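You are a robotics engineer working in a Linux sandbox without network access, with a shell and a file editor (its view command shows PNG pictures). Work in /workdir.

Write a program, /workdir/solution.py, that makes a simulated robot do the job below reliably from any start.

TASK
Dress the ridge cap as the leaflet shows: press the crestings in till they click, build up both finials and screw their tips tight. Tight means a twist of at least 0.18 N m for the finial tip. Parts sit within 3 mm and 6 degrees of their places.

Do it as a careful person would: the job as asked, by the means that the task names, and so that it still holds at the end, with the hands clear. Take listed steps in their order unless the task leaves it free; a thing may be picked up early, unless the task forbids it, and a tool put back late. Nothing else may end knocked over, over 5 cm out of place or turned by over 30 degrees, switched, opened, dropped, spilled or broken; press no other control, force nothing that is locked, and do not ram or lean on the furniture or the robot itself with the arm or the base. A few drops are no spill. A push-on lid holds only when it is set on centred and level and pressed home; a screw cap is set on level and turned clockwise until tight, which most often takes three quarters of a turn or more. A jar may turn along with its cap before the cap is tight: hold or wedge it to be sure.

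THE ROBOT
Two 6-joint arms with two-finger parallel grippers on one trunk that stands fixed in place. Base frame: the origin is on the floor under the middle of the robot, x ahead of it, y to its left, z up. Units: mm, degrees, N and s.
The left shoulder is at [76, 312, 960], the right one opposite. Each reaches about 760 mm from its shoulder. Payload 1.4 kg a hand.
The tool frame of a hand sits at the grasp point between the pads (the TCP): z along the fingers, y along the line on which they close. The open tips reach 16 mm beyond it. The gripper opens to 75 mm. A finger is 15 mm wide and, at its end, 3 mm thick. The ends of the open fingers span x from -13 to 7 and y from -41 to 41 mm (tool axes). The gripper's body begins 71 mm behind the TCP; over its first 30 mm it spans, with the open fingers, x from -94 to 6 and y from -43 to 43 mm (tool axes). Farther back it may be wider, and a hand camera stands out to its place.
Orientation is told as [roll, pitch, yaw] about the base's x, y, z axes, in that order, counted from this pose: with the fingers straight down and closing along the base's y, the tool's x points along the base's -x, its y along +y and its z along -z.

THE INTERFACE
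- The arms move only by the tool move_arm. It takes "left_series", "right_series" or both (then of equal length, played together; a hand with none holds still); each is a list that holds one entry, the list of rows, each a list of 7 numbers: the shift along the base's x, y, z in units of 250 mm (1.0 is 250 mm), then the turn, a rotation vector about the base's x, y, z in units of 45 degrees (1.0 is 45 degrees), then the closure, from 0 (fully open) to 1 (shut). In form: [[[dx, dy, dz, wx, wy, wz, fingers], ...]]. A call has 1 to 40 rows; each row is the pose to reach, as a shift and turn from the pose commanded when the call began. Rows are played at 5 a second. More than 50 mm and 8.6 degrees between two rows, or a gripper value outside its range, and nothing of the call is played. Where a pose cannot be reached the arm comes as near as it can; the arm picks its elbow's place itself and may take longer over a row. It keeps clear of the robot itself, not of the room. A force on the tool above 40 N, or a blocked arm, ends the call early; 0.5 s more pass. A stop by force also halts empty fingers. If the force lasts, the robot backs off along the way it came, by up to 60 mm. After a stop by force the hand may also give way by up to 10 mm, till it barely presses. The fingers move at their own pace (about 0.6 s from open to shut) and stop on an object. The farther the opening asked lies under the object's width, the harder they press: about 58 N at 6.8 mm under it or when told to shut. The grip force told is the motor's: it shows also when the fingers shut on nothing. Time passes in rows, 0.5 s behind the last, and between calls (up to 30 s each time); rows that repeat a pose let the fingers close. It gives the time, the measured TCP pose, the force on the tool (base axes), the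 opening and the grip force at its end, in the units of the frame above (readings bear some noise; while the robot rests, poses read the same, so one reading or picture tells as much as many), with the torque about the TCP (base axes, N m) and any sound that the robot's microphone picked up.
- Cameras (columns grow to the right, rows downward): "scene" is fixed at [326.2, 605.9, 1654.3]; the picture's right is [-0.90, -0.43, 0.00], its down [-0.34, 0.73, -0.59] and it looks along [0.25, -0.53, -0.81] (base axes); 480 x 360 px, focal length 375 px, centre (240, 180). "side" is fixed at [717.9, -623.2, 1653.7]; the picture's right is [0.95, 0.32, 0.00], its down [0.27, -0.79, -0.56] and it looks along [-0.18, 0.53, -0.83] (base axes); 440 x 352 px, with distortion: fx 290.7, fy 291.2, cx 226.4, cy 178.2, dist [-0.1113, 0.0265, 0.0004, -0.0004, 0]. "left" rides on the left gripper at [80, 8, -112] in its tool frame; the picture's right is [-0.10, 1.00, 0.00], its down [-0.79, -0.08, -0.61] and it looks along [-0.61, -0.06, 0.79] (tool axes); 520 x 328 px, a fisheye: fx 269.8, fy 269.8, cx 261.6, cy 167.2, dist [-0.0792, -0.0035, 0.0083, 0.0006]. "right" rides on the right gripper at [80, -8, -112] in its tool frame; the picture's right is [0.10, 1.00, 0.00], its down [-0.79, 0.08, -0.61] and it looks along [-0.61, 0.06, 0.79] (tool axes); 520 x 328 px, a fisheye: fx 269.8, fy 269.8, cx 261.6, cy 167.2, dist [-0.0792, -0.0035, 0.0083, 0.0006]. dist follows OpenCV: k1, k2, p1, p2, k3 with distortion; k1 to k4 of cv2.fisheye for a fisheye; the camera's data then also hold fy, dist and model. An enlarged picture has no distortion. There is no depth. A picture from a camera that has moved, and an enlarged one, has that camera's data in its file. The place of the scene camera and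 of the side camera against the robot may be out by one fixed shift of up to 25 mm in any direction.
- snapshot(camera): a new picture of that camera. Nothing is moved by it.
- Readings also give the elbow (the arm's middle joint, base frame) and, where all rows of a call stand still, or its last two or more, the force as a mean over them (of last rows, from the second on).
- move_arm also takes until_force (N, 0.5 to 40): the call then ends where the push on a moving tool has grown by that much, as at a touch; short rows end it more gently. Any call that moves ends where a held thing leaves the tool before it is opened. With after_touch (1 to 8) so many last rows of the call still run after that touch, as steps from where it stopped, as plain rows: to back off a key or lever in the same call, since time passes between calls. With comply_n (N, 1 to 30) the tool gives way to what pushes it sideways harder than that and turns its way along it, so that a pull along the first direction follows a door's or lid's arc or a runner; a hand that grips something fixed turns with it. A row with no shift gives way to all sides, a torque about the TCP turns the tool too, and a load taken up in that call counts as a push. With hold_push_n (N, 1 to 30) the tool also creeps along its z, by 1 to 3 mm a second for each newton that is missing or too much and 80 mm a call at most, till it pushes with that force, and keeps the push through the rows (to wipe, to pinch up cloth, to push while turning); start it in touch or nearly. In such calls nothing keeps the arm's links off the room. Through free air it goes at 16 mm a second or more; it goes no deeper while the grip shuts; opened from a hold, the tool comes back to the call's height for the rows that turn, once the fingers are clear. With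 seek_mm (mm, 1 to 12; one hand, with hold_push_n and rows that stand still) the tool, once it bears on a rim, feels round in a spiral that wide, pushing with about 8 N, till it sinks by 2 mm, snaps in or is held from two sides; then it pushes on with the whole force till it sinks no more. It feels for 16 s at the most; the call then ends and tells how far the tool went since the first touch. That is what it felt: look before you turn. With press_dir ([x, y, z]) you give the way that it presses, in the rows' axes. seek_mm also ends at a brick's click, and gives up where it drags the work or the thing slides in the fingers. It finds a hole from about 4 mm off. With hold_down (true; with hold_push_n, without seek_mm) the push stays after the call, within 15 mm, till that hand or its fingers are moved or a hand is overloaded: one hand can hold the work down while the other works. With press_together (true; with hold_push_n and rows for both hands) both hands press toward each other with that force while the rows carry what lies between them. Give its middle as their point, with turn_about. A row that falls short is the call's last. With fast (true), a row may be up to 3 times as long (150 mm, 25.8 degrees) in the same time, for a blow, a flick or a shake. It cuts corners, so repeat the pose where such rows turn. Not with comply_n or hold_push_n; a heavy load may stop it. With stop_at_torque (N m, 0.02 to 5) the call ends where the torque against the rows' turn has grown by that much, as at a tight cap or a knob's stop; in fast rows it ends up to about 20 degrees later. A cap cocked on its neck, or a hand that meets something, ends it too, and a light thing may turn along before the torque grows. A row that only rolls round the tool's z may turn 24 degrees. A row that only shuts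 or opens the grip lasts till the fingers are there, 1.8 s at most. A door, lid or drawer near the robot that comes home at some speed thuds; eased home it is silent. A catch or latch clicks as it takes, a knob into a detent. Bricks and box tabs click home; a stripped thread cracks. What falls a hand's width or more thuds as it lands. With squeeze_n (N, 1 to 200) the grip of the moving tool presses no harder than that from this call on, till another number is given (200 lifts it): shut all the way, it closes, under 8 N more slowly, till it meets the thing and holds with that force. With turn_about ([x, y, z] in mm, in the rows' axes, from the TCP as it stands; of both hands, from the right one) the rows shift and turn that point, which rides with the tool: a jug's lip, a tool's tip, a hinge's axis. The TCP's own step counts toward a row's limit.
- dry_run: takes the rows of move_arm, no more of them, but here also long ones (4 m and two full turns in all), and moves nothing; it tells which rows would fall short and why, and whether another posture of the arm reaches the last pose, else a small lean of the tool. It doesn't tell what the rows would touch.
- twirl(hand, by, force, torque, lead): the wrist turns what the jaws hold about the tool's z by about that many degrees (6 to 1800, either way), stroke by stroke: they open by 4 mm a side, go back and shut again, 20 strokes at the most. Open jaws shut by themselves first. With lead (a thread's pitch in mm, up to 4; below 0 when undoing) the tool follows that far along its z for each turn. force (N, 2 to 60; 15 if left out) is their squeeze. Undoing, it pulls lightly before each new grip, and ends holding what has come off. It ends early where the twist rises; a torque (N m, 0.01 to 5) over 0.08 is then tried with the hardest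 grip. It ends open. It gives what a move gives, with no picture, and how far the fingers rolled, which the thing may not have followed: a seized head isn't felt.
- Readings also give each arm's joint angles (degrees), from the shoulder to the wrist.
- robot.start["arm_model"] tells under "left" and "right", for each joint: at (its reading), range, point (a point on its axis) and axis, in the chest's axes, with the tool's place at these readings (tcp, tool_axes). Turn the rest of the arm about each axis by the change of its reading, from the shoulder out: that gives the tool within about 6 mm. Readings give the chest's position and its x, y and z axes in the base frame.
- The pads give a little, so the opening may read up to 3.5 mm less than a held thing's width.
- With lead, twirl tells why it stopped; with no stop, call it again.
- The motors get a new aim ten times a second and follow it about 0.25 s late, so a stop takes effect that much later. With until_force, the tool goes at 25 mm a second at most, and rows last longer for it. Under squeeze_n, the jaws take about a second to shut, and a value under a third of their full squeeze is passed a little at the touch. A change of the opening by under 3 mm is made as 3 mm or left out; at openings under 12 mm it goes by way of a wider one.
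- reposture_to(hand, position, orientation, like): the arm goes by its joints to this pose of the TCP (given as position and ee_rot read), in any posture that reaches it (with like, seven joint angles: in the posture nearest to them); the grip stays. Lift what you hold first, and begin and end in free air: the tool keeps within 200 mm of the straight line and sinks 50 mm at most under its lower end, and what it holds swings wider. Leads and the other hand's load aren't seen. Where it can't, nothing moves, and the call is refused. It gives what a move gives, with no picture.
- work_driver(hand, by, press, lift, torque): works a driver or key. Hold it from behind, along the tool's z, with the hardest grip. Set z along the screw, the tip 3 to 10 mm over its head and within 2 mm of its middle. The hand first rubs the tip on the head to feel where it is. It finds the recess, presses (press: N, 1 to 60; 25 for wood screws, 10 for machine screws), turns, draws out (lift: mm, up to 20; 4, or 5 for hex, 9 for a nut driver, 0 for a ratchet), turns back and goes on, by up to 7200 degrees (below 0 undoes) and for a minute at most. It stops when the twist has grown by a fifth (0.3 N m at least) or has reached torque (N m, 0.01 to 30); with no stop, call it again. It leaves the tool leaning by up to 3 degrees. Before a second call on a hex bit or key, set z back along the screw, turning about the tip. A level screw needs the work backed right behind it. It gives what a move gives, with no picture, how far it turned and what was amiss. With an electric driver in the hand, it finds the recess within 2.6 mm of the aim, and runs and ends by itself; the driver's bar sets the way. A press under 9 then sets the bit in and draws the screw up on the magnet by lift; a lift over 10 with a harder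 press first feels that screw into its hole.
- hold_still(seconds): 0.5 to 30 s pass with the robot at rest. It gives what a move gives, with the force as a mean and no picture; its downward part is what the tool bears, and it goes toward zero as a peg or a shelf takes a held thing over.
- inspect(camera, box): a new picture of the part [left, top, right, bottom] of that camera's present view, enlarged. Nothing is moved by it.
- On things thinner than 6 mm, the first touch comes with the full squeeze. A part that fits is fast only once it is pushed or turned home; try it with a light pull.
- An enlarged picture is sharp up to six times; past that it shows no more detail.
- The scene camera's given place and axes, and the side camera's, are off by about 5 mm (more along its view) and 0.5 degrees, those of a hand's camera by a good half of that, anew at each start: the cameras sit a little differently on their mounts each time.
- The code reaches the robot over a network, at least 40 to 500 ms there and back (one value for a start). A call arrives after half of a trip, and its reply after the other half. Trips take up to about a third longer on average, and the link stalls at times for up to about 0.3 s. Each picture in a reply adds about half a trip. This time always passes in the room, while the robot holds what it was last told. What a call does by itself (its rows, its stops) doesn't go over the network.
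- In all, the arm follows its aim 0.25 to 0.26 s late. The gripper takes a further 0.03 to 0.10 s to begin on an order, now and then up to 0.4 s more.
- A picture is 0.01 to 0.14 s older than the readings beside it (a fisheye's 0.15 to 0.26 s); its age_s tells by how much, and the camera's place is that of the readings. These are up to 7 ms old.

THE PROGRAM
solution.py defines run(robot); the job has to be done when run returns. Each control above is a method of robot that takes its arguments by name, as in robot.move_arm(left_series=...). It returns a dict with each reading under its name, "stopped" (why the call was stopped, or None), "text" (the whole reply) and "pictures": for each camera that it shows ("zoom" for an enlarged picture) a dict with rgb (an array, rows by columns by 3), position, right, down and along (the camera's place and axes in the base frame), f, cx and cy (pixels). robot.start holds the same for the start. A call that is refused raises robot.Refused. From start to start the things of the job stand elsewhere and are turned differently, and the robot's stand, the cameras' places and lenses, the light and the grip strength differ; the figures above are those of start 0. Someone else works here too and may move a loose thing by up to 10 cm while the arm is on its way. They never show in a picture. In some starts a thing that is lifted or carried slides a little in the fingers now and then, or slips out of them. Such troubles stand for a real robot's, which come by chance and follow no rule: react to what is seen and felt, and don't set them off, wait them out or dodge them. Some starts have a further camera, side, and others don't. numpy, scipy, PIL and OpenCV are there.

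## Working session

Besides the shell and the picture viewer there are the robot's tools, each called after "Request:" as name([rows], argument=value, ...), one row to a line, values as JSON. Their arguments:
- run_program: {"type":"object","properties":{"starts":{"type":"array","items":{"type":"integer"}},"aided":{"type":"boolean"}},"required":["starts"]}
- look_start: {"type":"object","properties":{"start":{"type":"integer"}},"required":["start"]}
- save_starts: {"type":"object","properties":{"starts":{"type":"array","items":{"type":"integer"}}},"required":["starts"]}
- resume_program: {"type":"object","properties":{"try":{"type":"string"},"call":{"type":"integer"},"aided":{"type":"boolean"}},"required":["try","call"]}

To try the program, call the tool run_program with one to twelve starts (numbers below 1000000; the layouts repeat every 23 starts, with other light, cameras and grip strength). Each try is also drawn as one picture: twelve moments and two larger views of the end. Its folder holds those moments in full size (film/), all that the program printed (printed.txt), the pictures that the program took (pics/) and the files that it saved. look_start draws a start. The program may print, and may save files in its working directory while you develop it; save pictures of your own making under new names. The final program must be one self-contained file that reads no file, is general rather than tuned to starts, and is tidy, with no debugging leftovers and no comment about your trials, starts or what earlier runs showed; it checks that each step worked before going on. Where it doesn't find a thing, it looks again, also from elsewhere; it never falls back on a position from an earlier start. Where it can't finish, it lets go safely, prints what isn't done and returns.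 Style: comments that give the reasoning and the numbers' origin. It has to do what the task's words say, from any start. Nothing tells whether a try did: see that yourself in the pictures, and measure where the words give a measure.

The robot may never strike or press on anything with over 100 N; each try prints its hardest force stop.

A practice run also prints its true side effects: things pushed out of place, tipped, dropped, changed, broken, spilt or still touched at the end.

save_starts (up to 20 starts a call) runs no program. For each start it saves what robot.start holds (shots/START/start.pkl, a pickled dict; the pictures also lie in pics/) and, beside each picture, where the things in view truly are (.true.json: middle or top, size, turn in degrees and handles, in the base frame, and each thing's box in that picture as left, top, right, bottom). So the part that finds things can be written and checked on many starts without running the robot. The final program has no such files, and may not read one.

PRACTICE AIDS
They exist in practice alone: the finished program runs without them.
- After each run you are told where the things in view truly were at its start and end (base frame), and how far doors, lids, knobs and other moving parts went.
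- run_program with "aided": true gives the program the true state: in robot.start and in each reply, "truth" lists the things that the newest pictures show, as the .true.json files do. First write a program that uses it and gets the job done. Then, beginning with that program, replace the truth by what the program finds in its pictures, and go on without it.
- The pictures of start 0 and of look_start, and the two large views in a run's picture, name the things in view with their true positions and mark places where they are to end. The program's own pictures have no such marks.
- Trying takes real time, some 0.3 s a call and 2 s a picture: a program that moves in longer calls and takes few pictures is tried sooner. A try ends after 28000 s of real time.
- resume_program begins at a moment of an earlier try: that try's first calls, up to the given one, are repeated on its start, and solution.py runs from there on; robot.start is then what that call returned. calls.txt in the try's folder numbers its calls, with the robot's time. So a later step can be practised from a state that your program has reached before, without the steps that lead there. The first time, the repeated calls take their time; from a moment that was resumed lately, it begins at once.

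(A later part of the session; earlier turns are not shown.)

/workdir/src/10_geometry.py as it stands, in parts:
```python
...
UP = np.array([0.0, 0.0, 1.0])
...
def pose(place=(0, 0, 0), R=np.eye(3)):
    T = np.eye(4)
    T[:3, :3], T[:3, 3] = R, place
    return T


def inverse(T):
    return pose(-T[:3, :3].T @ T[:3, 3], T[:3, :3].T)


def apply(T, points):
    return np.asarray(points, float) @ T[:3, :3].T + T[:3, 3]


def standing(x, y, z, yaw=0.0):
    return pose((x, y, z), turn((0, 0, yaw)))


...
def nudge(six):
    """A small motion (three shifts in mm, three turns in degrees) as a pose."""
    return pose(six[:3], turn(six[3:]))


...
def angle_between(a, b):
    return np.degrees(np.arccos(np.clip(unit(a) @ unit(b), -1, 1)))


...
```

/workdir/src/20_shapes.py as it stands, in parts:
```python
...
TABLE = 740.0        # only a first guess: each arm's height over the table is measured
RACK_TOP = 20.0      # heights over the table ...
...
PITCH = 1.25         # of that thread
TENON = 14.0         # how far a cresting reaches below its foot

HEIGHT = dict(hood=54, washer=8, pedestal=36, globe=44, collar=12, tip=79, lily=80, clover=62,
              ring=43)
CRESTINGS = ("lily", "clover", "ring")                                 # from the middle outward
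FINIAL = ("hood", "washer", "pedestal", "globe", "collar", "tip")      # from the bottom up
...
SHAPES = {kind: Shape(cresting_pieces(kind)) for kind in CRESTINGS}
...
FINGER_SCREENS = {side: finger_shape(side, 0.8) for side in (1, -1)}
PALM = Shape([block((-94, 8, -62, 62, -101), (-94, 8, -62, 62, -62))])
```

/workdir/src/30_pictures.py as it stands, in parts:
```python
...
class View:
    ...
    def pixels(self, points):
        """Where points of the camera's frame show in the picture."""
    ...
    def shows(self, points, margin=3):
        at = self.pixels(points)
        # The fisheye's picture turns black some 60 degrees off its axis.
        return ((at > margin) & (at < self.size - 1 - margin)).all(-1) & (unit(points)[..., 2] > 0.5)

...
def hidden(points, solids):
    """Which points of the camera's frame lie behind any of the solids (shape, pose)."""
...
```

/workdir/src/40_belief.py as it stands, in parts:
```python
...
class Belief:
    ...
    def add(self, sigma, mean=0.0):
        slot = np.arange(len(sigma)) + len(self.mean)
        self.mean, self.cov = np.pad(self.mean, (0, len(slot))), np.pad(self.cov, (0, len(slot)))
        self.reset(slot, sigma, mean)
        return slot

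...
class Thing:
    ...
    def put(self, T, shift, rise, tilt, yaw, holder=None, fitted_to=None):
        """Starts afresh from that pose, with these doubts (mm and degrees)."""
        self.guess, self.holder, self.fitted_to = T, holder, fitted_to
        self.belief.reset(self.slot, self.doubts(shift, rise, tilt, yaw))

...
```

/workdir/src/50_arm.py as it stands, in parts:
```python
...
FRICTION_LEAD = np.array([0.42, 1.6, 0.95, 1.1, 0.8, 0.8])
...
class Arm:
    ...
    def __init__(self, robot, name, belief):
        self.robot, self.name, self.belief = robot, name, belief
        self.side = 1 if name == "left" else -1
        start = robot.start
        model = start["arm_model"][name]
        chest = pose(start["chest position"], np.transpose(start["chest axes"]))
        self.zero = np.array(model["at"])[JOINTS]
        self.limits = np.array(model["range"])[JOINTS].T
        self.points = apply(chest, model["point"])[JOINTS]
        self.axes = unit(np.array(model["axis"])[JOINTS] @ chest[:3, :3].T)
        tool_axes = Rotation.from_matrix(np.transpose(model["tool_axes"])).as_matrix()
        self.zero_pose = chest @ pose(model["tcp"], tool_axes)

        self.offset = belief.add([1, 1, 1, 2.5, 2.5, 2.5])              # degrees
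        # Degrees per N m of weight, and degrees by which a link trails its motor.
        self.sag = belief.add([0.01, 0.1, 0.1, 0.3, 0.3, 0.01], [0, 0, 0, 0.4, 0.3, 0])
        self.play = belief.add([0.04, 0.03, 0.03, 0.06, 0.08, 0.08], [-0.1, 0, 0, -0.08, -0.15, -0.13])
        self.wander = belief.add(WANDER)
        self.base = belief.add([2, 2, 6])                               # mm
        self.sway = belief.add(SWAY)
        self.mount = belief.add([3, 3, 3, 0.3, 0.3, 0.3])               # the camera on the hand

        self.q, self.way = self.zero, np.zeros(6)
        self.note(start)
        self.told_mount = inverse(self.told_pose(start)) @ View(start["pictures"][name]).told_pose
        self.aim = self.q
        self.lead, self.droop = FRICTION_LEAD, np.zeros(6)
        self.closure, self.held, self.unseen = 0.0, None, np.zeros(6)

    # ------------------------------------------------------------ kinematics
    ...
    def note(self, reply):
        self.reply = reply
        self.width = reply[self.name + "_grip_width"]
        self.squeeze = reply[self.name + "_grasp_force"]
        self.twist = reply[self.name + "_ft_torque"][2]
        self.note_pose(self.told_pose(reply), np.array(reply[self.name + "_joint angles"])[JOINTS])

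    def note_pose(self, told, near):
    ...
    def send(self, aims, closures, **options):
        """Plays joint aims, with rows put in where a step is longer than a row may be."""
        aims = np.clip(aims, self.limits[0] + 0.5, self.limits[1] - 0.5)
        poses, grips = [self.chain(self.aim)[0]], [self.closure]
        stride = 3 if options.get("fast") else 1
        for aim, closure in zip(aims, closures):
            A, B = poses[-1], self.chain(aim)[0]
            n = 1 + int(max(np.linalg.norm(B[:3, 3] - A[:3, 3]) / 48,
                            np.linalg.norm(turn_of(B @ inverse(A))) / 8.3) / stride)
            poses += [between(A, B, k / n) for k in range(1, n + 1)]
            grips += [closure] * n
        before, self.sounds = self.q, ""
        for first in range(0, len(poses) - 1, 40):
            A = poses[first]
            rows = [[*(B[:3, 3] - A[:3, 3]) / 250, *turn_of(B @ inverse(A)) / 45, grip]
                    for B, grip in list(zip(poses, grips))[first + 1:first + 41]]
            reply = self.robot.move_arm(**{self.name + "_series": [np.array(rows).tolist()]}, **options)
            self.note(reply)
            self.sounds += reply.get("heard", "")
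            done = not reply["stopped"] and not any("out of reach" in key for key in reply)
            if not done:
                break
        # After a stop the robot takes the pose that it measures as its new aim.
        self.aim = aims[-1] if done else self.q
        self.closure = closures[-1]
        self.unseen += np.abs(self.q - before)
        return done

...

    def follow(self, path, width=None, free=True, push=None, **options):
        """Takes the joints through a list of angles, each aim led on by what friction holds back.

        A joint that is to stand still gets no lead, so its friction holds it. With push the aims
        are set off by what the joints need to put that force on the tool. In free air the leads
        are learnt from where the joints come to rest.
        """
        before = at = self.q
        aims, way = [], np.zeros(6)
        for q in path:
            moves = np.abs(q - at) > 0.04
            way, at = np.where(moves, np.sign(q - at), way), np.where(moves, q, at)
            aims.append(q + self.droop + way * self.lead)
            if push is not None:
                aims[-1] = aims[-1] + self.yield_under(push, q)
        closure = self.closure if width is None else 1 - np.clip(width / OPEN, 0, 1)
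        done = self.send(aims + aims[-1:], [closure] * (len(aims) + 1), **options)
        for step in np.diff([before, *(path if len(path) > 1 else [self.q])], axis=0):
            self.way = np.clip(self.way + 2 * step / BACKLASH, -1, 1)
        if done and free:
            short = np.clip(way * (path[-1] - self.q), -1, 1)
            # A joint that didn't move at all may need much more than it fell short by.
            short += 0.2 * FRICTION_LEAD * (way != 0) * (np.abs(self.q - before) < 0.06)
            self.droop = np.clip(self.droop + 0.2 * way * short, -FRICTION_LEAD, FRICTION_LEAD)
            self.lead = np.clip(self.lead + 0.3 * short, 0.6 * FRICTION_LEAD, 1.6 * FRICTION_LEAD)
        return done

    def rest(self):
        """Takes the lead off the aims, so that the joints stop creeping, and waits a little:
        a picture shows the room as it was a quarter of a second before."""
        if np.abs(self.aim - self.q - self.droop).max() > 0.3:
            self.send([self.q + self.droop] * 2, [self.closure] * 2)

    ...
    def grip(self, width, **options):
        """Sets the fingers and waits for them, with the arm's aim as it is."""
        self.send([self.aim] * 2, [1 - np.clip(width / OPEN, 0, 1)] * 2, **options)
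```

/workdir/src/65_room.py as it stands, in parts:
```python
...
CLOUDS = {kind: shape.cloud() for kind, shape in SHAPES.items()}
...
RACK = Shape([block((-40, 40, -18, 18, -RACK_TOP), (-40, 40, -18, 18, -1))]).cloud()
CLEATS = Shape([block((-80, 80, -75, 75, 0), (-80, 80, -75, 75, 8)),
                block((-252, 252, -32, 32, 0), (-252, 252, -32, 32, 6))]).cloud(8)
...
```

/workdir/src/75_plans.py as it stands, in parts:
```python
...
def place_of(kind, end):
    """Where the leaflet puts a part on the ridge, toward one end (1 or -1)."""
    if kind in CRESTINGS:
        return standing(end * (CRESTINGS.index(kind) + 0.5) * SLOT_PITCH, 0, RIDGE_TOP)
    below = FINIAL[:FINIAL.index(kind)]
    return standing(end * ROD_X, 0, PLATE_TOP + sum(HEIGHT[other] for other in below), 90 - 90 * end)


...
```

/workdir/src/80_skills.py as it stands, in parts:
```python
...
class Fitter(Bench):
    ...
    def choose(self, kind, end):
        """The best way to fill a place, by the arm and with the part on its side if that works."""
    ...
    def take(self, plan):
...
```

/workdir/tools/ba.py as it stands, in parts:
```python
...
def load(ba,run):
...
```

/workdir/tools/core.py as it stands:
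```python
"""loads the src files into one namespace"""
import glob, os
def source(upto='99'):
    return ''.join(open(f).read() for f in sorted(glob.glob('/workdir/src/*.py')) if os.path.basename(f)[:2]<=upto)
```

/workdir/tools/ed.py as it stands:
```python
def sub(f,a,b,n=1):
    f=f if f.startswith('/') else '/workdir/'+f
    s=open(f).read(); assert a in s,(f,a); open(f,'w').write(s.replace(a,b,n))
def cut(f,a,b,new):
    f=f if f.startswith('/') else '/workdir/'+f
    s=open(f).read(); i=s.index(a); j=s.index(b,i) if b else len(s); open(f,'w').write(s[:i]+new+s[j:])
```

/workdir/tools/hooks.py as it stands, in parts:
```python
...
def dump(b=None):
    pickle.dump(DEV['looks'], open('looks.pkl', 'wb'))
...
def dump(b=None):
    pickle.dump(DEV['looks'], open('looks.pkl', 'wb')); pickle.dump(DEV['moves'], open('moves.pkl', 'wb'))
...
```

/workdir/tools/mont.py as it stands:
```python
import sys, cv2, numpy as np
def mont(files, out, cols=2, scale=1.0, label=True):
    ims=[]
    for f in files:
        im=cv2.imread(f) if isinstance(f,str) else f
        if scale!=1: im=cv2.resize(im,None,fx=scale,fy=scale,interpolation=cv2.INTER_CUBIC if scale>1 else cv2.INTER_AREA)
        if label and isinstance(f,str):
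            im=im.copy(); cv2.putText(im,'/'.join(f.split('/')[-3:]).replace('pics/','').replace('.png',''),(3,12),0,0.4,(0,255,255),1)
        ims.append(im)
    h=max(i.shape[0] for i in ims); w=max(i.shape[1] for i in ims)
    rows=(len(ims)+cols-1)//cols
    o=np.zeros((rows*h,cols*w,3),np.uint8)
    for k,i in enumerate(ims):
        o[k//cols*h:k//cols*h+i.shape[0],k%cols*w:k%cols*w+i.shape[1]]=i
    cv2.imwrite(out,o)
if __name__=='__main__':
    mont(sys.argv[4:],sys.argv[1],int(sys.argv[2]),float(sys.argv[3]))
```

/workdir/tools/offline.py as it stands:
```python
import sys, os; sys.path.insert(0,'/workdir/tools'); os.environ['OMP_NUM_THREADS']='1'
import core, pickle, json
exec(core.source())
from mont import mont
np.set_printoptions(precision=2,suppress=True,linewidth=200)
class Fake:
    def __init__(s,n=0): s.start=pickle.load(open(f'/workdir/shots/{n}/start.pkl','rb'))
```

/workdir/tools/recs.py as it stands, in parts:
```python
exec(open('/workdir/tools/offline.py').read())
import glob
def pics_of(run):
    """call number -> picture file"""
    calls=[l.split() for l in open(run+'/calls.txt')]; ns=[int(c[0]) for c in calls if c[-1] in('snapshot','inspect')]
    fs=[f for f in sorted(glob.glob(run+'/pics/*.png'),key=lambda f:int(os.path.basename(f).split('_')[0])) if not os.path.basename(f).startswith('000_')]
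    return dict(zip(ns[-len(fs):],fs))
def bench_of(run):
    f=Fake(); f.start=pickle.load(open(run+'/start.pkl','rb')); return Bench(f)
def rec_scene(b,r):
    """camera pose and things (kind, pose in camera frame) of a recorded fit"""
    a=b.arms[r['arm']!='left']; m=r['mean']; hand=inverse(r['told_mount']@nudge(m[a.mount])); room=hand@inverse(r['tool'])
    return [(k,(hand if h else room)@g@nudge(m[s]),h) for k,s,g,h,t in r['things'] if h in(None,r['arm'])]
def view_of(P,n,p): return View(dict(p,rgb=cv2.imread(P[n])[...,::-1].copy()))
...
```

View /workdir/v/all12.png

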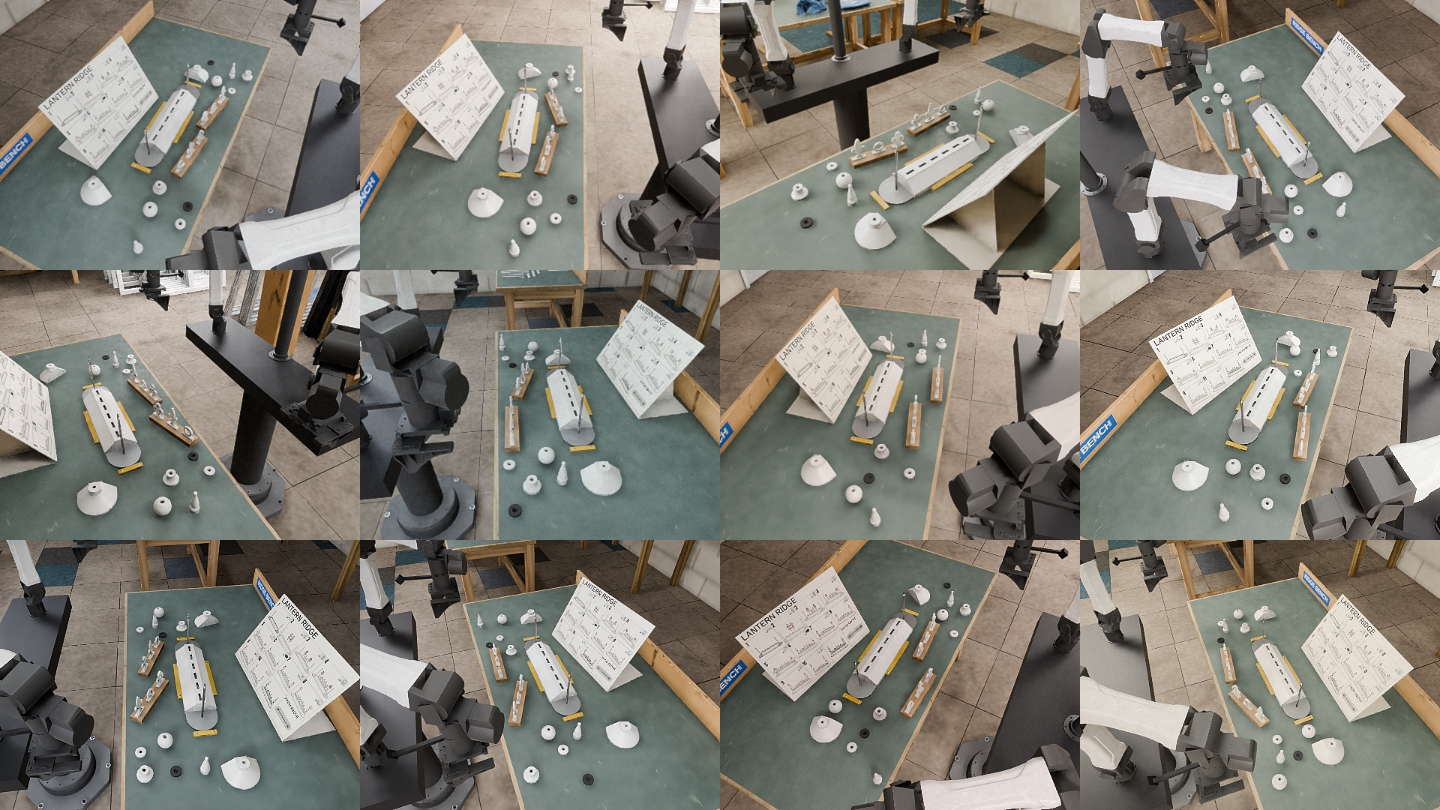

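```bash
cd /workdir && cat > /tmp/pres.py <<'E'
exec(open('/workdir/tools/recs.py').read())
import collections
def filled(view,shape,T,cloud,others,kind):
    P=apply(T,cloud); P=P[view.shows(P)]
    if len(P)<10: return None
    P=P[~hidden(P,others)]
    if len(P)<10: return None
    at=np.round(view.pixels(P)).astype(int); at=np.unique(at,axis=0)
    rgb=cv2.GaussianBlur(view.rgb,(0,0),0.7).astype(float)
    c=rgb[at[:,1],at[:,0]]
    return c
out=collections.defaultdict(list)
for run in ('runs/034_start1','runs/034_start2'):
    b=bench_of(run); P=pics_of(run); R=pickle.load(open(run+'/looks.pkl','rb')); done=set()
    for r in R[::-1]:
        n,p=r['views'][0]
        if p.get('model')!='fisheye' or n in done: continue
        done.add(n)
        if n%3: continue
        v=view_of(P,n,p); sc=rec_scene(b,r); a=b.arms[r['arm']!='left']; hand=inverse(r['told_mount']@nudge(r['mean'][a.mount]))
        scr=[(PALM,hand)]+[(FINGER_SCREENS[s],hand@pose((0,s*r['width']/2,0))) for s in (1,-1)]
        for i,(k,T,h) in enumerate(sc):
            if k=='ridge' or np.linalg.norm(T[:3,3])>230: continue
            oth=scr+[(SHAPES[k2],T2) for j,(k2,T2,_) in enumerate(sc) if j!=i]
            for sh in (0,30):
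                c=filled(v,SHAPES[k],T@pose((0,sh,0)),CLOUDS[k][::3],oth,k)
                if c is not None: out[run[-1],k,sh].append((n,bool(h),np.percentile(c.min(1),[25,50,75]),np.percentile((c[:,1]-c[:,0])/(c[:,1]+5),[25,50,75])))
for key in sorted(out):
    L=out[key]; print(key,len(L),'bright p25 min/med',np.percentile([l[2][0] for l in L],[5,50,95]),'green p75',np.percentile([l[3][2] for l in L],[5,50,95]))
E
time python3 /tmp/pres.py
```

```text
('1', 'clover', 0) 9 bright p25 min/med [154.7 170.  193.8] green p75 [-0.02 -0.01 -0.01]
('1', 'clover', 30) 9 bright p25 min/med [143.85 160.   171.  ] green p75 [-0.01 -0.01 -0.01]
('1', 'collar', 0) 15 bright p25 min/med [ 97.68 162.   215.57] green p75 [-0.07 -0.01  0.  ]
('1', 'collar', 30) 13 bright p25 min/med [ 71.   120.   206.45] green p75 [-0.11 -0.01  0.1 ]
('1', 'globe', 0) 19 bright p25 min/med [ 90.45 156.   225.78] green p75 [-0.02  0.    0.01]
('1', 'globe', 30) 20 bright p25 min/med [ 88.95 116.5  228.9 ] green p75 [-0.03  0.04  0.09]
('1', 'hood', 0) 9 bright p25 min/med [175.6 183.  231.8] green p75 [-0.02 -0.01 -0.  ]
('1', 'hood', 30) 9 bright p25 min/med [137.7  151.25 233.2 ] green p75 [-0.02 -0.    0.  ]
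('1', 'lily', 0) 26 bright p25 min/med [171.   184.   217.31] green p75 [-0.03 -0.01 -0.  ]
('1', 'lily', 30) 26 bright p25 min/med [141.38 176.75 189.5 ] green p75 [-0.02 -0.01 -0.  ]
('1', 'pedestal', 0) 12 bright p25 min/med [150.01 179.62 223.3 ] green p75 [-0.02 -0.02  0.  ]
('1', 'pedestal', 30) 12 bright p25 min/med [ 94.41 142.5  217.9 ] green p75 [-0.03  0.04  0.08]
('1', 'ring', 0) 16 bright p25 min/med [150.62 186.5  222.94] green p75 [-0.03 -0.02 -0.01]
('1', 'ring', 30) 15 bright p25 min/med [123.03 166.5  223.7 ] green p75 [-0.04 -0.01  0.02]
('1', 'tip', 0) 20 bright p25 min/med [ 29.5  134.25 210.53] green p75 [-0.03 -0.02  0.  ]
('1', 'tip', 30) 20 bright p25 min/med [ 36.09 105.   155.05] green p75 [-0.1   0.03  0.08]
('1', 'washer', 0) 7 bright p25 min/med [32.62 52.25 74.3 ] green p75 [-0.08 -0.07  0.02]
('1', 'washer', 30) 5 bright p25 min/med [ 41.35  47.5  115.  ] green p75 [-0.03 -0.03 -0.01]
('2', 'clover', 0) 5 bright p25 min/med [143.2 167.  182.4] green p75 [-0.01 -0.01 -0.  ]
('2', 'clover', 30) 4 bright p25 min/med [ 99.92 168.75 179.78] green p75 [-0.01 -0.01 -0.01]
('2', 'collar', 0) 18 bright p25 min/med [120.45 145.5  164.57] green p75 [-0.03 -0.01  0.01]
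('2', 'collar', 30) 17 bright p25 min/med [ 42.15 103.   171.35] green p75 [-0.06 -0.01  0.09]
('2', 'globe', 0) 18 bright p25 min/med [ 92.72 135.12 196.75] green p75 [-0.03 -0.01  0.02]
('2', 'globe', 30) 16 bright p25 min/med [ 84.25 120.62 195.  ] green p75 [-0.01  0.07  0.09]
('2', 'hood', 0) 11 bright p25 min/med [149.5 197.  212.5] green p75 [-0.01 -0.   -0.  ]
('2', 'hood', 30) 11 bright p25 min/med [125.62 183.   210.5 ] green p75 [-0.01 -0.    0.03]
('2', 'lily', 0) 15 bright p25 min/med [152.47 171.   195.3 ] green p75 [-0.02 -0.02 -0.01]
('2', 'lily', 30) 15 bright p25 min/med [ 89.35 167.5  193.18] green p75 [-0.02 -0.01  0.06]
('2', 'pedestal', 0) 20 bright p25 min/med [117.64 163.38 189.81] green p75 [-0.02 -0.01 -0.  ]
('2', 'pedestal', 30) 16 bright p25 min/med [103.25 160.75 206.69] green p75 [-0.02 -0.01  0.08]
('2', 'ring', 0) 18 bright p25 min/med [117.92 168.88 187.3 ] green p75 [-0.03 -0.01 -0.  ]
('2', 'ring', 30) 16 bright p25 min/med [ 80.75 121.12 192.5 ] green p75 [-0.04 -0.02  0.08]
('2', 'tip', 0) 19 bright p25 min/med [ 21.25 141.5  180.4 ] green p75 [-0.05 -0.01  0.02]
('2', 'tip', 30) 18 bright p25 min/med [ 19.81 104.12 179.45] green p75 [-0.06 -0.01  0.09]
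('2', 'washer', 0) 14 bright p25 min/med [11.93 35.38 50.7 ] green p75 [-0.08 -0.01  0.05]
('2', 'washer', 30) 15 bright p25 min/med [ 33.1  117.5  189.25] green p75 [-0.02 -0.01  0.09]
real	0m2.872s
user	0m2.694s
sys	0m0.198s
```

```bash
cd /workdir && python3 - <<'E'
import json,glob,numpy as np,pickle
LAY={}
for n in range(12):
    out=set()
    for f in glob.glob(f'shots/{n}/pics/*.true.json'):
        d=json.load(open(f)); L=d if isinstance(d,list) else d.get('things',d)
        for t in L: out.add((t['name'],tuple(int(x) for x in t['centre']),t.get('yaw')))
    LAY[n]=sorted(out)
    print(n,len(out),' '.join('%s(%d,%d%s)'%([k for k in 'lily clover ring hood washer pedestal globe collar tip ridge rack leaflet'.split()+[a] if k in a][0][:3],c[0],c[1],',%d'%y if 'crest' in a else '') for a,c,y in sorted(out)))
pickle.dump(LAY,open('/workdir/v/lay.pkl','wb'))
E
```

```text
0 16 clo(518,-4,-97) clo(537,-96,-99) hoo(676,-370) hoo(773,346) col(453,318) col(494,-323) glo(560,321) glo(574,-339) ped(459,-441) ped(571,234) tip(538,441) lil(514,-238,-99) lil(527,68,-97) rin(536,139,-97) was(454,254) was(650,-468)
1 16 clo(509,-96,-70) clo(536,10,-99) hoo(685,-429) hoo(737,316) col(436,-308) col(500,339) glo(558,-327) glo(581,378) ped(478,-451) ped(573,277) tip(612,449) lil(548,81,-99) lil(558,-231,-70) rin(559,152,-99) was(450,264) was(550,-427)
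2 16 clo(480,13,-87) clo(522,-108,-101) hoo(749,-373) hoo(765,297) col(459,-333) col(547,289) glo(551,353) glo(552,-339) ped(504,-464) ped(561,126) tip(486,364) lil(477,85,-87) lil(494,-249,-101) rin(473,157,-87) was(451,246) was(611,-492)
3 16 clo(472,-2,-108) clo(493,-99,-96) hoo(737,342) hoo(741,-367) col(476,289) col(549,-373) glo(553,310) glo(562,-301) ped(462,-432) ped(554,237) tip(565,456) lil(479,-242,-96) lil(495,66,-108) rin(517,134,-108) was(461,220) was(545,-469)
4 16 clo(478,-87,-80) clo(504,22,-70) hoo(792,262) hoo(811,-459) col(459,306) col(509,-331) glo(635,-377) glo(639,364) ped(460,-403) ped(576,282) tip(560,399) lil(479,89,-70) lil(504,-229,-80) rin(455,157,-70) was(474,231) was(555,-495)
5 16 clo(461,-101,-92) clo(492,10,-109) hoo(683,263) hoo(695,-418) col(445,-329) col(449,294) glo(553,-320) glo(584,368) ped(503,-408) ped(559,288) tip(437,400) lil(457,-245,-92) lil(515,79,-109) rin(539,147,-109) was(453,-474) was(479,234)
6 16 clo(453,-75,-85) clo(520,12,-82) hoo(745,-371) hoo(773,342) col(486,279) col(558,-360) glo(552,-291) glo(627,390) ped(480,-432) ped(591,224) tip(548,445) lil(466,-219,-85) lil(510,83,-82) rin(501,155,-82) was(604,322) was(621,-406)
7 16 clo(483,-1,-80) clo(520,-89,-93) hoo(681,-483) hoo(758,357) col(501,348) col(578,-253) glo(630,-383) glo(640,278) ped(468,-448) ped(564,263) tip(603,425) lil(471,70,-80) lil(512,-233,-93) rin(459,141,-80) was(477,251) was(537,-438)
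8 16 clo(488,15,-113) clo(540,-70,-123) hoo(753,-444) hoo(779,318) col(460,-335) col(473,279) glo(539,-312) glo(568,382) ped(471,-407) ped(663,269) tip(544,303) lil(463,-192,-123) lil(516,82,-113) rin(544,148,-113) was(561,-408) was(572,230)
9 16 clo(470,-8,-94) clo(533,-98,-115) hoo(718,359) hoo(799,-425) col(527,241) col(585,-400) glo(558,-332) glo(570,368) ped(459,-445) ped(551,127) tip(458,376) lil(471,-228,-115) lil(474,64,-94) rin(479,136,-94) was(468,210) was(618,-515)
10 16 clo(454,-12,-93) clo(533,-104,-86) hoo(676,-413) hoo(691,341) col(450,-263) col(574,345) glo(531,-325) glo(701,249) ped(455,-407) ped(549,197) tip(445,396) lil(458,60,-93) lil(543,-247,-86) rin(463,132,-93) was(561,283) was(589,-522)
11 16 clo(464,-95,-70) clo(470,7,-98) hoo(696,-440) hoo(764,357) col(529,359) col(543,-327) glo(630,381) glo(660,-345) ped(491,-464) ped(629,275) tip(536,302) lil(480,78,-98) lil(514,-231,-70) rin(490,149,-98) was(494,244) was(588,-407)
```

```bash
cd /workdir && cat > tools/lay.py <<'E'
exec(open('/workdir/tools/offline.py').read())
import time
LAY=pickle.load(open('/workdir/v/lay.pkl','rb'))
def layout(n,seed=0,cls=None):
    """a bench with the things of layout n at their true places; seed>0 jitters them"""
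    rng=np.random.default_rng(seed*100+n)
    b=(cls or Fitter)(Fake(n)); b.ridge.kind='ridge'
    b.ridge.put(standing(667+(rng.uniform(-12,12) if seed else 0),-47+(rng.uniform(-12,12) if seed else 0),TABLE,90+(rng.uniform(-3,3) if seed else 0)),1,1,1,1); b.things.append(b.ridge)
    L=[([k for k in HEIGHT if k in a.replace('cresting','')][0],np.array(c[:2],float),y) for a,c,y in LAY[n]]
    r=[l for l in L if l[0] in('clover','lily') and l[1][1]<-50]; L.append(('ring',(r[0][1]+r[1][1])/2,r[0][2]))
    L.append(('tip',None,0))
    def add(k,xy,yaw):
        t=b.spare.pop(); t.kind=k; T=standing(*xy,TABLE+(RACK_TOP if k in CRESTINGS else 0),yaw)
        if k=='hood': T=T@pose((-15,0,0))
        t.put(T,1,1,1,1); b.things.append(t)
    rad=lambda k: 55 if k=='hood' else 25
    for k,xy,yaw in sorted(L,key=lambda l:(l[0] not in CRESTINGS,l[0]!='hood',l[1] is None)):
        if k not in CRESTINGS and (xy is None or seed):
            side=-1 if xy is None else np.sign(xy[1])
            for _ in range(500):
                c=np.array([rng.uniform(672,815),-47+side*rng.uniform(305,440)]) if k=='hood' else np.array([rng.uniform(435,660),-47+side*rng.uniform(215,495)])
                cl=np.vstack([apply(b.ridge.at(),CLEATS)]+[apply(t.at(),CLOUDS[t.kind]) for t in b.things]+[apply(t.at(),RACK) for t in b.things if t.kind in CRESTINGS])
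                if np.linalg.norm(cl[:,:2]-c,axis=1).min()>rad(k)+28: break
            xy=c
            if k=='hood': yaw=side*90+rng.uniform(-36,36)
        add(k,xy,yaw or 0)
    b.racks=[inverse(b.ridge.at())@t.at() for t in b.things if t.kind in CRESTINGS]
    return b
E
cat > /tmp/pl.py <<'E'
exec(open('/workdir/tools/lay.py').read())
for n in map(int,sys.argv[1:]):
    b=layout(n); out=[]; t0=time.time()
    for kind in CRESTINGS+FINIAL:
        for end in (1,-1):
            try:
                p=b.choose(kind,end); out.append('%s%s:%.1f/%.0f'%(kind[:2],p.arm.name[0],p.cost,angle_between(p.take[:3,2],-UP))); part=p.part
            except Trouble as e:
                out.append(kind.upper()+'%d!'%end); part=max([t for t in b.things if t.kind==kind and t.loose],key=lambda t:end*t.at()[1,3])
            part.put(place_of(kind,end),1,1,1,1,fitted_to=b.ridge)
    print(n,'%.0fs'%(time.time()-t0),' '.join(out),flush=True)
E
(python3 /tmp/pl.py 0 1 2 3 4 5 > /tmp/a.txt 2>&1 &  python3 /tmp/pl.py 6 7 8 9 10 11 > /tmp/b.txt 2>&1; wait); cat /tmp/a.txt /tmp/b.txt
```

```text
0 49s lir:1.0/58 lir:0.6/53 cll:0.8/60 clr:0.6/48 ril:1.3/53 rir:1.3/53 hol:1.4/60 hor:0.9/58 wal:1.9/50 WASHER-1! pel:0.5/53 per:0.5/50 gll:0.5/53 glr:0.5/48 col:0.7/48 cor:0.6/48 til:0.9/48 tir:0.7/45
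1 50s lir:0.9/60 lir:0.6/53 cll:0.7/60 clr:0.5/48 ril:1.2/53 rir:1.2/53 hol:0.9/60 hor:0.9/60 wal:1.9/50 war:1.8/48 pel:0.5/53 per:0.5/50 gll:0.5/53 glr:0.5/48 col:0.7/48 cor:0.6/48 til:0.9/48 tir:0.7/45
2 49s lil:1.0/68 lir:0.6/53 cll:0.8/58 clr:0.6/48 ril:1.3/53 rir:1.3/53 hol:1.1/63 hor:1.0/60 wal:1.9/50 war:1.9/50 pel:0.5/53 per:0.5/50 gll:0.8/50 glr:0.5/48 col:0.7/48 cor:0.6/48 til:0.9/48 tir:0.7/45
3 48s lil:0.8/68 lir:0.6/53 cll:0.7/60 clr:0.6/48 ril:1.2/53 rir:1.3/53 hol:0.9/58 hor:0.8/60 wal:1.9/50 war:1.8/48 pel:0.5/53 per:0.5/50 gll:0.5/53 glr:0.5/48 col:0.7/48 cor:0.6/48 til:0.9/48 tir:0.7/45
4 42s lil:1.2/65 lir:0.6/53 cll:1.0/58 clr:0.5/48 ril:1.4/53 rir:1.2/53 hol:1.8/65 HOOD-1! wal:1.9/50 war:1.8/48 pel:0.5/53 per:0.5/50 gll:0.6/53 glr:0.5/48 col:0.7/48 cor:0.6/48 til:0.9/48 tir:0.7/45
5 50s lil:0.8/68 lir:0.6/53 cll:0.7/60 clr:0.6/48 ril:1.2/53 rir:1.3/53 hol:0.9/58 hor:0.8/60 wal:1.9/50 war:1.8/48 pel:0.5/53 per:0.5/50 gll:0.5/53 glr:0.5/48 col:0.7/48 cor:0.6/48 til:0.9/48 tir:0.7/45
6 42s lir:0.8/60 lir:0.6/53 cll:0.9/58 clr:0.6/48 ril:1.3/53 rir:1.2/53 hol:2.8/63 hor:0.8/60 wal:2.0/50 war:1.8/48 pel:0.5/53 per:0.5/50 gll:0.5/50 glr:0.5/48 col:0.7/48 cor:0.6/48 til:0.9/48 tir:0.7/45
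7 53s lil:1.1/68 lir:0.6/53 cll:0.9/58 clr:0.6/48 ril:1.4/53 rir:1.3/53 hol:1.0/63 hor:0.9/58 wal:1.9/50 war:1.8/48 pel:0.5/53 per:0.5/50 gll:0.5/53 glr:0.5/48 col:0.7/48 cor:0.6/48 til:0.9/48 tir:0.7/45
8 46s lil:0.8/68 lir:0.8/53 cll:0.7/60 clr:0.7/48 ril:1.2/53 rir:1.5/53 hol:2.1/63 hor:1.0/63 wal:1.9/50 war:1.8/48 pel:0.6/53 per:0.5/50 gll:0.5/53 glr:0.5/48 col:0.7/48 cor:0.6/48 til:0.9/48 tir:0.7/45
9 47s lil:0.9/68 lir:0.7/53 cll:0.8/58 clr:0.7/48 ril:1.3/53 rir:1.4/53 hol:1.0/63 HOOD-1! wal:2.1/50 war:2.3/50 pel:0.5/53 per:0.5/50 gll:0.6/50 glr:0.5/48 col:0.7/48 cor:0.6/48 til:0.9/48 tir:0.7/45
10 48s lil:1.0/68 lir:0.6/53 cll:0.8/58 clr:0.5/48 ril:1.3/53 rir:1.2/53 hol:0.9/60 hor:0.9/58 wal:1.9/50 war:1.8/50 pel:0.5/53 per:0.5/50 gll:0.5/53 glr:0.6/48 col:0.7/48 cor:0.6/48 til:0.9/48 tir:0.7/45
11 48s lil:0.9/68 lir:0.6/53 cll:0.8/58 clr:0.5/48 ril:1.3/53 rir:1.2/53 hol:1.2/60 hor:0.9/58 wal:2.0/50 war:1.8/48 pel:0.6/50 per:0.5/50 gll:0.6/50 glr:0.5/48 col:0.7/48 cor:0.7/48 til:0.9/48 tir:0.7/45
```

```bash
cd /workdir && cp -r src /tmp/src_bak2 && PYTHONPATH=tools python3 - <<'E'
from ed import *
# ---- arm
sub('src/50_arm.py','''        self.aim = self.q
        self.lead, self.droop = FRICTION_LEAD, np.zeros(6)
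        self.closure, self.held, self.unseen = 0.0, None, np.zeros(6)
''','''        self.aim, self.aim_known, self.other = self.q, False, None
        self.lead, self.droop = FRICTION_LEAD, np.zeros(6)
        self.closure, self.held, self.unseen, self.sounds = 0.0, None, np.zeros(6), ""
''')
sub('src/50_arm.py','''        aims = np.clip(aims, self.limits[0] + 0.5, self.limits[1] - 0.5)
''','''        if not self.aim_known:
            self.sync()
        aims = np.clip(aims, self.limits[0] + 0.5, self.limits[1] - 0.5)
''')
sub('src/50_arm.py','''        before, self.sounds = self.q, ""
''','''        before = self.q
''')
sub('src/50_arm.py','''            self.sounds += reply.get("heard", "")
''','')
cut('src/50_arm.py','''        # After a stop the robot takes''','''    def follow(''','''        self.aim, self.closure = aims[-1], closures[-1]
        self.unseen += np.abs(self.q - before)
        if not done:
            # The robot then aims both arms at poses that it measured at some untold moment.
            self.aim, self.aim_known, self.other.aim_known = self.q, False, False
        return done

    def sync(self):
        """Makes the robot's aim known: rows only ever tell it how to change."""
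        self.aim = self.q
        try:
            self.note(self.robot.reposture_to(
                hand=self.name, position=list(self.reply[self.name + "_position"]),
                orientation=list(self.reply[self.name + "_ee_rot"]),
                like=list(self.reply[self.name + "_joint angles"])))
            self.aim_known = True
        except self.robot.Refused:
            pass      # as at the very edge of its reach; the next move tries again

''')
sub('src/50_arm.py','''        self.twist = reply[self.name + "_ft_torque"][2]
''','''        self.twist = reply[self.name + "_ft_torque"][2]
        self.sounds += reply.get("heard", "")
''')
sub('src/50_arm.py','''        self.q, self.way = self.zero, np.zeros(6)
''','''        self.q, self.way, self.sounds = self.zero, np.zeros(6), ""
''')
sub('src/50_arm.py','''self.closure, self.held, self.unseen, self.sounds = 0.0, None, np.zeros(6), ""''','''self.closure, self.held, self.unseen = 0.0, None, np.zeros(6)''')
sub('src/50_arm.py','''        if np.abs(self.aim - self.q - self.droop).max() > 0.3:
''','''        if not self.aim_known or np.abs(self.aim - self.q - self.droop).max() > 0.3:
''')
sub('src/50_arm.py','''        """Sets the fingers and waits for them, with the arm's aim as it is."""
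        self.send([self.aim] * 2,''','''        """Sets the fingers and waits for them, with the arm's aim as it is."""
        self.send([self.aim] * 2,''')
E
grep -n "fit [lr]" runs/034_start1/log.txt | sed -n '200,215p' | cut -c1-260; grep INHAND runs/034_start*/log.txt | cut -c1-170 | head -30; head -c 600 runs/034_start1/calls.txt; grep -c . runs/034_start1/calls.txt; tail -2 runs/034_start1/calls.txt
```

```text
310:[373 392s]   fit l [373] d [-1.05  0.54  0.33] [-0.21  0.2   0.4 ] ridge:0.64/324 hood:0.84/55 pedestal:0.74/50 globe:0.89/32 tip:0.94/32 ring:0.80/51 collar:0.84/15 lily:0.66/69 ring:0.72/31 globe:0.98/21 hood:0.93/38 lily:0.60/63 washer:0.88/14 clover:0.
311:[373 392s]   fit l [373] d [ 0.02  0.24 -0.  ] [-0.    0.    0.03] clover:0.29/58
312:[378 397s]   fit l [378] d [-0.01  0.07 -0.24] [-0.03  0.06  0.14] ridge:0.64/289 hood:0.94/17 pedestal:0.67/42 globe:0.89/28 tip:0.91/28 ring:0.72/49 collar:0.78/28 washer:0.82/35 ring:0.69/32 globe:0.92/20 hood:0.87/36 lily:0.59/33 pedestal:0.66/19 tip:0
313:[378 397s]   fit l [378] d [-0.15  0.5   0.01] [0.   0.01 0.06] clover:0.22/56
314:[382 401s]   fit l [382] d [-0.17 -0.11  0.59] [-0.38 -0.03  0.21] ridge:0.70/202 hood:0.85/50 pedestal:0.83/42 globe:0.88/32 tip:0.93/33 ring:0.67/41 collar:0.71/33 washer:0.90/34 lily:0.66/48 ring:0.85/22 globe:0.80/15 hood:0.87/27 lily:0.70/45 clover:0.
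315:[385 404s]   fit l [385] d [-0.11 -0.44  1.04] [-0.18 -0.06  0.06] ridge:0.68/214 hood:0.78/67 pedestal:0.76/31 globe:0.75/17 tip:0.88/32 ring:0.75/43 lily:0.65/48 lily:0.66/46 clover:0.48/28
316:[390 408s]   fit r [390] d [-0.26  1.01 -0.7 ] [ 0.01  0.19 -0.05] ridge:0.64/170 hood:0.91/44 pedestal:0.83/32 globe:0.90/21 tip:0.90/18 ring:0.71/36 collar:0.73/12 washer:0.93/5 lily:0.58/68 ring:0.75/58 globe:0.86/34 hood:0.91/55 lily:0.58/84 pedestal:0
317:[390 408s]   fit r [390] d [-0.16 -0.15 -0.01] [ 0.    0.   -0.02] clover:0.25/57
318:[397 416s]   fit r [397] d [ 0.05  0.28 -0.21] [ 0.    0.12 -0.06] ridge:0.72/274 hood:0.91/39 pedestal:0.73/31 globe:0.88/18 tip:0.95/17 ring:0.78/34 collar:0.78/19 washer:0.88/20 lily:0.82/25 ring:0.74/51 globe:0.89/32 hood:0.93/53 lily:0.74/70 pedestal:
319:[397 416s]   fit r [397] d [-0.12 -0.13 -0.  ] [ 0.    0.   -0.02] clover:0.28/46
320:[401 420s]   fit r [401] d [ 0.59 -0.53  0.35] [-0.02 -0.13  0.07] ridge:0.72/204 hood:0.92/30 pedestal:0.74/19 ring:0.63/22 lily:0.68/49 ring:0.81/43 globe:0.87/33 hood:0.87/59 lily:0.65/58 pedestal:0.75/54 tip:0.84/37 washer:0.90/31 collar:0.76/35
321:[405 424s]   fit r [405] d [1.41 0.14 1.49] [ 0.04 -0.38 -0.03] ridge:0.73/295 hood:0.74/18 lily:0.65/53 ring:0.78/47 globe:0.95/7 hood:0.88/80 lily:0.58/64 clover:0.81/32
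344:[413 433s]   fit l [413] d [-0.23 -0.67 -0.17] [ 0.07  0.05 -0.07] ridge:0.65/334 hood:0.90/57 pedestal:0.81/49 globe:0.89/32 tip:0.93/30 ring:0.76/58 collar:0.84/12 lily:0.73/76 ring:0.78/33 globe:0.98/21 hood:0.90/39 lily:0.58/71 washer:0.87/16 clover:0.
345:[413 433s]   fit l [413] d [ 0.09 -0.22  0.  ] [-0.   -0.   -0.02] clover:0.35/43
346:[418 439s]   fit l [418] d [ 0.19  0.64 -0.39] [0.13 0.04 0.1 ] ridge:0.67/276 hood:0.90/18 pedestal:0.87/43 globe:0.92/29 tip:0.88/28 ring:0.70/49 collar:0.76/30 washer:0.90/35 ring:0.74/32 globe:0.84/20 hood:0.91/36 lily:0.53/35 pedestal:0.53/15 tip:0.89
347:[418 439s]   fit l [418] d [-0.1  -0.09  0.01] [ 0.    0.   -0.02] clover:0.16/29
runs/034_start1/log.txt:[315 332s] INHAND clover [ 0.17 -0.13 -0.17] [ 0.11  0.05 -0.07] q 0.34 w 19.4 TRUE [678.0, 26.0, 843.0] yaw -91.0 tilt 12 z [804.0, 881.0] err [-
runs/034_start1/log.txt:[340 360s] INHAND clover [-0.1  -0.03 -0.03] [-0.01 -0.02 -0.05] q 0.34 w 19.4 TRUE [678.0, 22.0, 844.0] yaw -91.0 tilt 14 z [806.0, 882.0] err [-
runs/034_start1/log.txt:[347 367s] INHAND clover [-0.03 -0.03  0.01] [ 0.06  0.12 -0.02] q 0.35 w 19.4 TRUE [678.0, 22.0, 843.0] yaw -92.0 tilt 15 z [805.0, 881.0] err [-
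runs/034_start1/log.txt:[361 381s] INHAND clover [ 0.17 -0.08 -0.11] [0.17 0.13 0.05] q 0.34 w 19.2 TRUE [678.0, 21.0, 843.0] yaw -92.0 tilt 16 z [805.0, 881.0] err [-13.
runs/034_start1/log.txt:[368 387s] INHAND clover [ 0.08  0.02 -0.25] [ 0.03  0.06 -0.04] q 0.15 w 0.0 TRUE [670.0, 25.0, 816.0] yaw -90.0 tilt 0 z [778.0, 853.0] err [-13
runs/034_start1/log.txt:[540 572s] INHAND ring [-1.44 -0.44  1.47] [-0.13 -0.55  0.03] q 0.61 w 35.9 
runs/034_start1/log.txt:[1340 1765s] INHAND tip [1.77 0.26 0.54] [-0.57  1.77  0.  ] q 0.23 w 26.2 
runs/034_start1/log.txt:[1344 1776s] INHAND tip [ 0.82 -0.    0.09] [-0.47  0.7  -0.  ] q 0.22 w 26.2 
runs/034_start1/log.txt:[1354 1789s] INHAND tip [ 0.15 -0.01  0.06] [-0.18  0.3  -0.  ] q 0.31 w 26.2 
runs/034_start2/log.txt:[876 1022s] INHAND washer [-1.68 -1.32 -0.65] [ 0.36 -0.38 -0.  ] q 0.86 w 31.8 TRUE [611.0, -490.0, 777.0] yaw -116.0 tilt 2 z [773.0, 782.0] err
runs/034_start2/log.txt:[924 1111s] INHAND pedestal [-2.16 -0.6   0.55] [ 0.82 -0.54 -0.  ] q 0.60 w 23.1 TRUE [558.0, 123.0, 804.0] yaw 117.0 tilt 0 z [785.0, 822.0] err
runs/034_start2/log.txt:[982 1198s] INHAND pedestal [0.16 0.29 1.72] [-0.46 -0.08 -0.  ] q 0.61 w 24.5 TRUE [509.0, -467.0, 813.0] yaw -98.0 tilt 1 z [794.0, 831.0] err [
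runs/034_start2/log.txt:[1333 1700s] INHAND tip [ 1.4  -0.84  0.49] [0.81 1.93 0.  ] q 0.28 w 25.0 TRUE [456.0, 362.0, 823.0] yaw -146.0 tilt 1 z [783.0, 862.0] err [1.93
runs/034_start2/log.txt:[1337 1712s] INHAND tip [ 0.49 -0.04 -0.01] [ 0.21  0.57 -0.  ] q 0.31 w 25.0 TRUE [663.0, 123.0, 962.0] yaw -167.0 tilt 2 z [922.0, 1002.0] err [
runs/034_start2/log.txt:[1341 1723s] INHAND tip [-1.32  0.43  0.04] [-0.98 -3.05  0.01] q 0.53 w 25.0 TRUE [664.0, 123.0, 977.0] yaw -168.0 tilt 4 z [936.0, 1017.0] err [
runs/034_start2/log.txt:[1408 1889s] INHAND tip [ 0.26  1.43 -0.45] [-0.38 -0.27 -0.  ] q 0.81 w 25.3 
1 0.8 s reposture_to
2 3.6 s move_arm
3 4.6 s move_arm
4 4.6 s snapshot
5 4.8 s inspect
6 5.0 s inspect
7 5.1 s snapshot
8 6.1 s snapshot
9 6.5 s inspect
10 7.2 s inspect
11 7.9 s inspect
12 8.6 s inspect
13 9.2 s inspect
14 9.9 s inspect
15 10.7 s inspect
16 11.4 s inspect
17 12.0 s inspect
18 12.8 s inspect
19 14.5 s move_arm
20 15.5 s move_arm
21 15.6 s snapshot
22 15.9 s inspect
23 16.6 s inspect
24 17.4 s inspect
25 17.9 s inspect
26 20.4 s move_arm
27 21.4 s move_arm
28 21.5 s snapshot
29 23.4 s move_arm
30 24.4 s move_arm
31 24.5 s snapshot
32 26.7 s move_arm
33 27.5 s reposture_to
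34 31388
1387 1579.0 s inspect
1388 1583.8 s move_arm
```

```bash
cd /workdir && ls runs/034_start1/o13[3-5]*.jpg | tr '\n' ' '; python3 tools/mont.py v/m.png 3 0.55 runs/034_start1/o1339.jpg runs/034_start1/o1340.jpg runs/034_start1/o1343.jpg runs/034_start1/o1344.jpg runs/034_start1/o1353.jpg runs/034_start1/o1354.jpg; grep -E "^\[13(39|40|43|44|53|54) " runs/034_start1/log.txt | cut -c1-220
```

```text
runs/034_start1/o1332.jpg runs/034_start1/o1333.jpg runs/034_start1/o1339.jpg runs/034_start1/o1340.jpg runs/034_start1/o1343.jpg runs/034_start1/o1344.jpg runs/034_start1/o1347.jpg runs/034_start1/o1348.jpg runs/034_start1/o1353.jpg runs/034_start1/o1354.jpg [1339 1764s]   fit r [1339] d [ 0.63 -0.06  0.35] [-0.14 -0.04  0.02] ridge:0.63/121 ring:0.79/15 lily:0.68/65 ring:0.52/57 globe:0.43/14 hood:0.62/63 lily:0.66/77 pedestal:0.64/39 clover:0.13/25 washer:0.97/12
[1339 1764s]   fit r [1339] d [-0.04 -0.23  0.02] [-0.    0.01 -0.04] clover:0.15/15
[1339 1764s]   fit r [1339] d [-0. -0.  0.] [-0.  0.  0.] tip:0.39/80
[1340 1765s]   fit r [1340] d [-0.46 -0.28  0.01] [ 0.03  0.04 -0.02] ridge:0.56/19 globe:1.00/9 hood:0.71/41 pedestal:1.00/10 tip:0.23/150
[1340 1765s] INHAND tip [1.77 0.26 0.54] [-0.57  1.77  0.  ] q 0.23 w 26.2 
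[1340 1765s] TAKEN w 26.2 in-hand off [ 2.01 -0.18  1.1 ] [-2.13  1.52 -0.22] 
[1343 1775s]   fit r [1343] d [ 0.1  -0.02 -0.08] [-0.12 -0.03  0.05] ridge:0.78/32 lily:0.62/80 globe:0.45/11 lily:0.65/75 collar:0.68/63 clover:0.38/21 clover:0.33/76
[1343 1775s]   fit r [1343] d [ 0.07 -0.4   0.01] [-0.    0.   -0.05] clover:0.31/76
[1343 1775s]   fit r [1343] d [-0. -0. -0.] [-0.  0.  0.] tip:0.31/71
[1344 1776s]   fit r [1344] d [-0. -0.  0.] [-0.  0. -0.] tip:0.22/121
[1344 1776s] INHAND tip [ 0.82 -0.    0.09] [-0.47  0.7  -0.  ] q 0.22 w 26.2 
[1353 1788s]   fit r [1353] d [ 0.11  0.05 -0.08] [-0.07 -0.04  0.03] ridge:0.75/72 lily:0.62/99 ring:0.83/24 globe:0.59/39 lily:0.53/126 collar:0.55/63 clover:0.30/25 clover:0.37/72
[1353 1788s]   fit r [1353] d [-0.42 -0.66 -0.03] [ 0.01  0.01 -0.06] clover:0.32/78
[1353 1788s]   fit r [1353] d [-0.04 -0.08 -0.01] [-0.    0.   -0.01] clover:0.29/79
[1353 1788s]   fit r [1353] d [-0. -0.  0.] [ 0.  0. -0.] tip:0.32/67
[1354 1789s]   fit r [1354] d [-0.14  0.01  0.19] [-0.03 -0.02 -0.01] ridge:0.85/71 globe:0.86/21 collar:0.59/222 tip:0.31/162
[1354 1789s] INHAND tip [ 0.15 -0.01  0.06] [-0.18  0.3  -0.  ] q 0.31 w 26.2 
[1354 1789s] LINED tip off [ 0.94  0.26 22.41] [ 0.31  0.29 -0.11] F [2.3, 1.1, -0.4] w 26.2 J3 63 
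```

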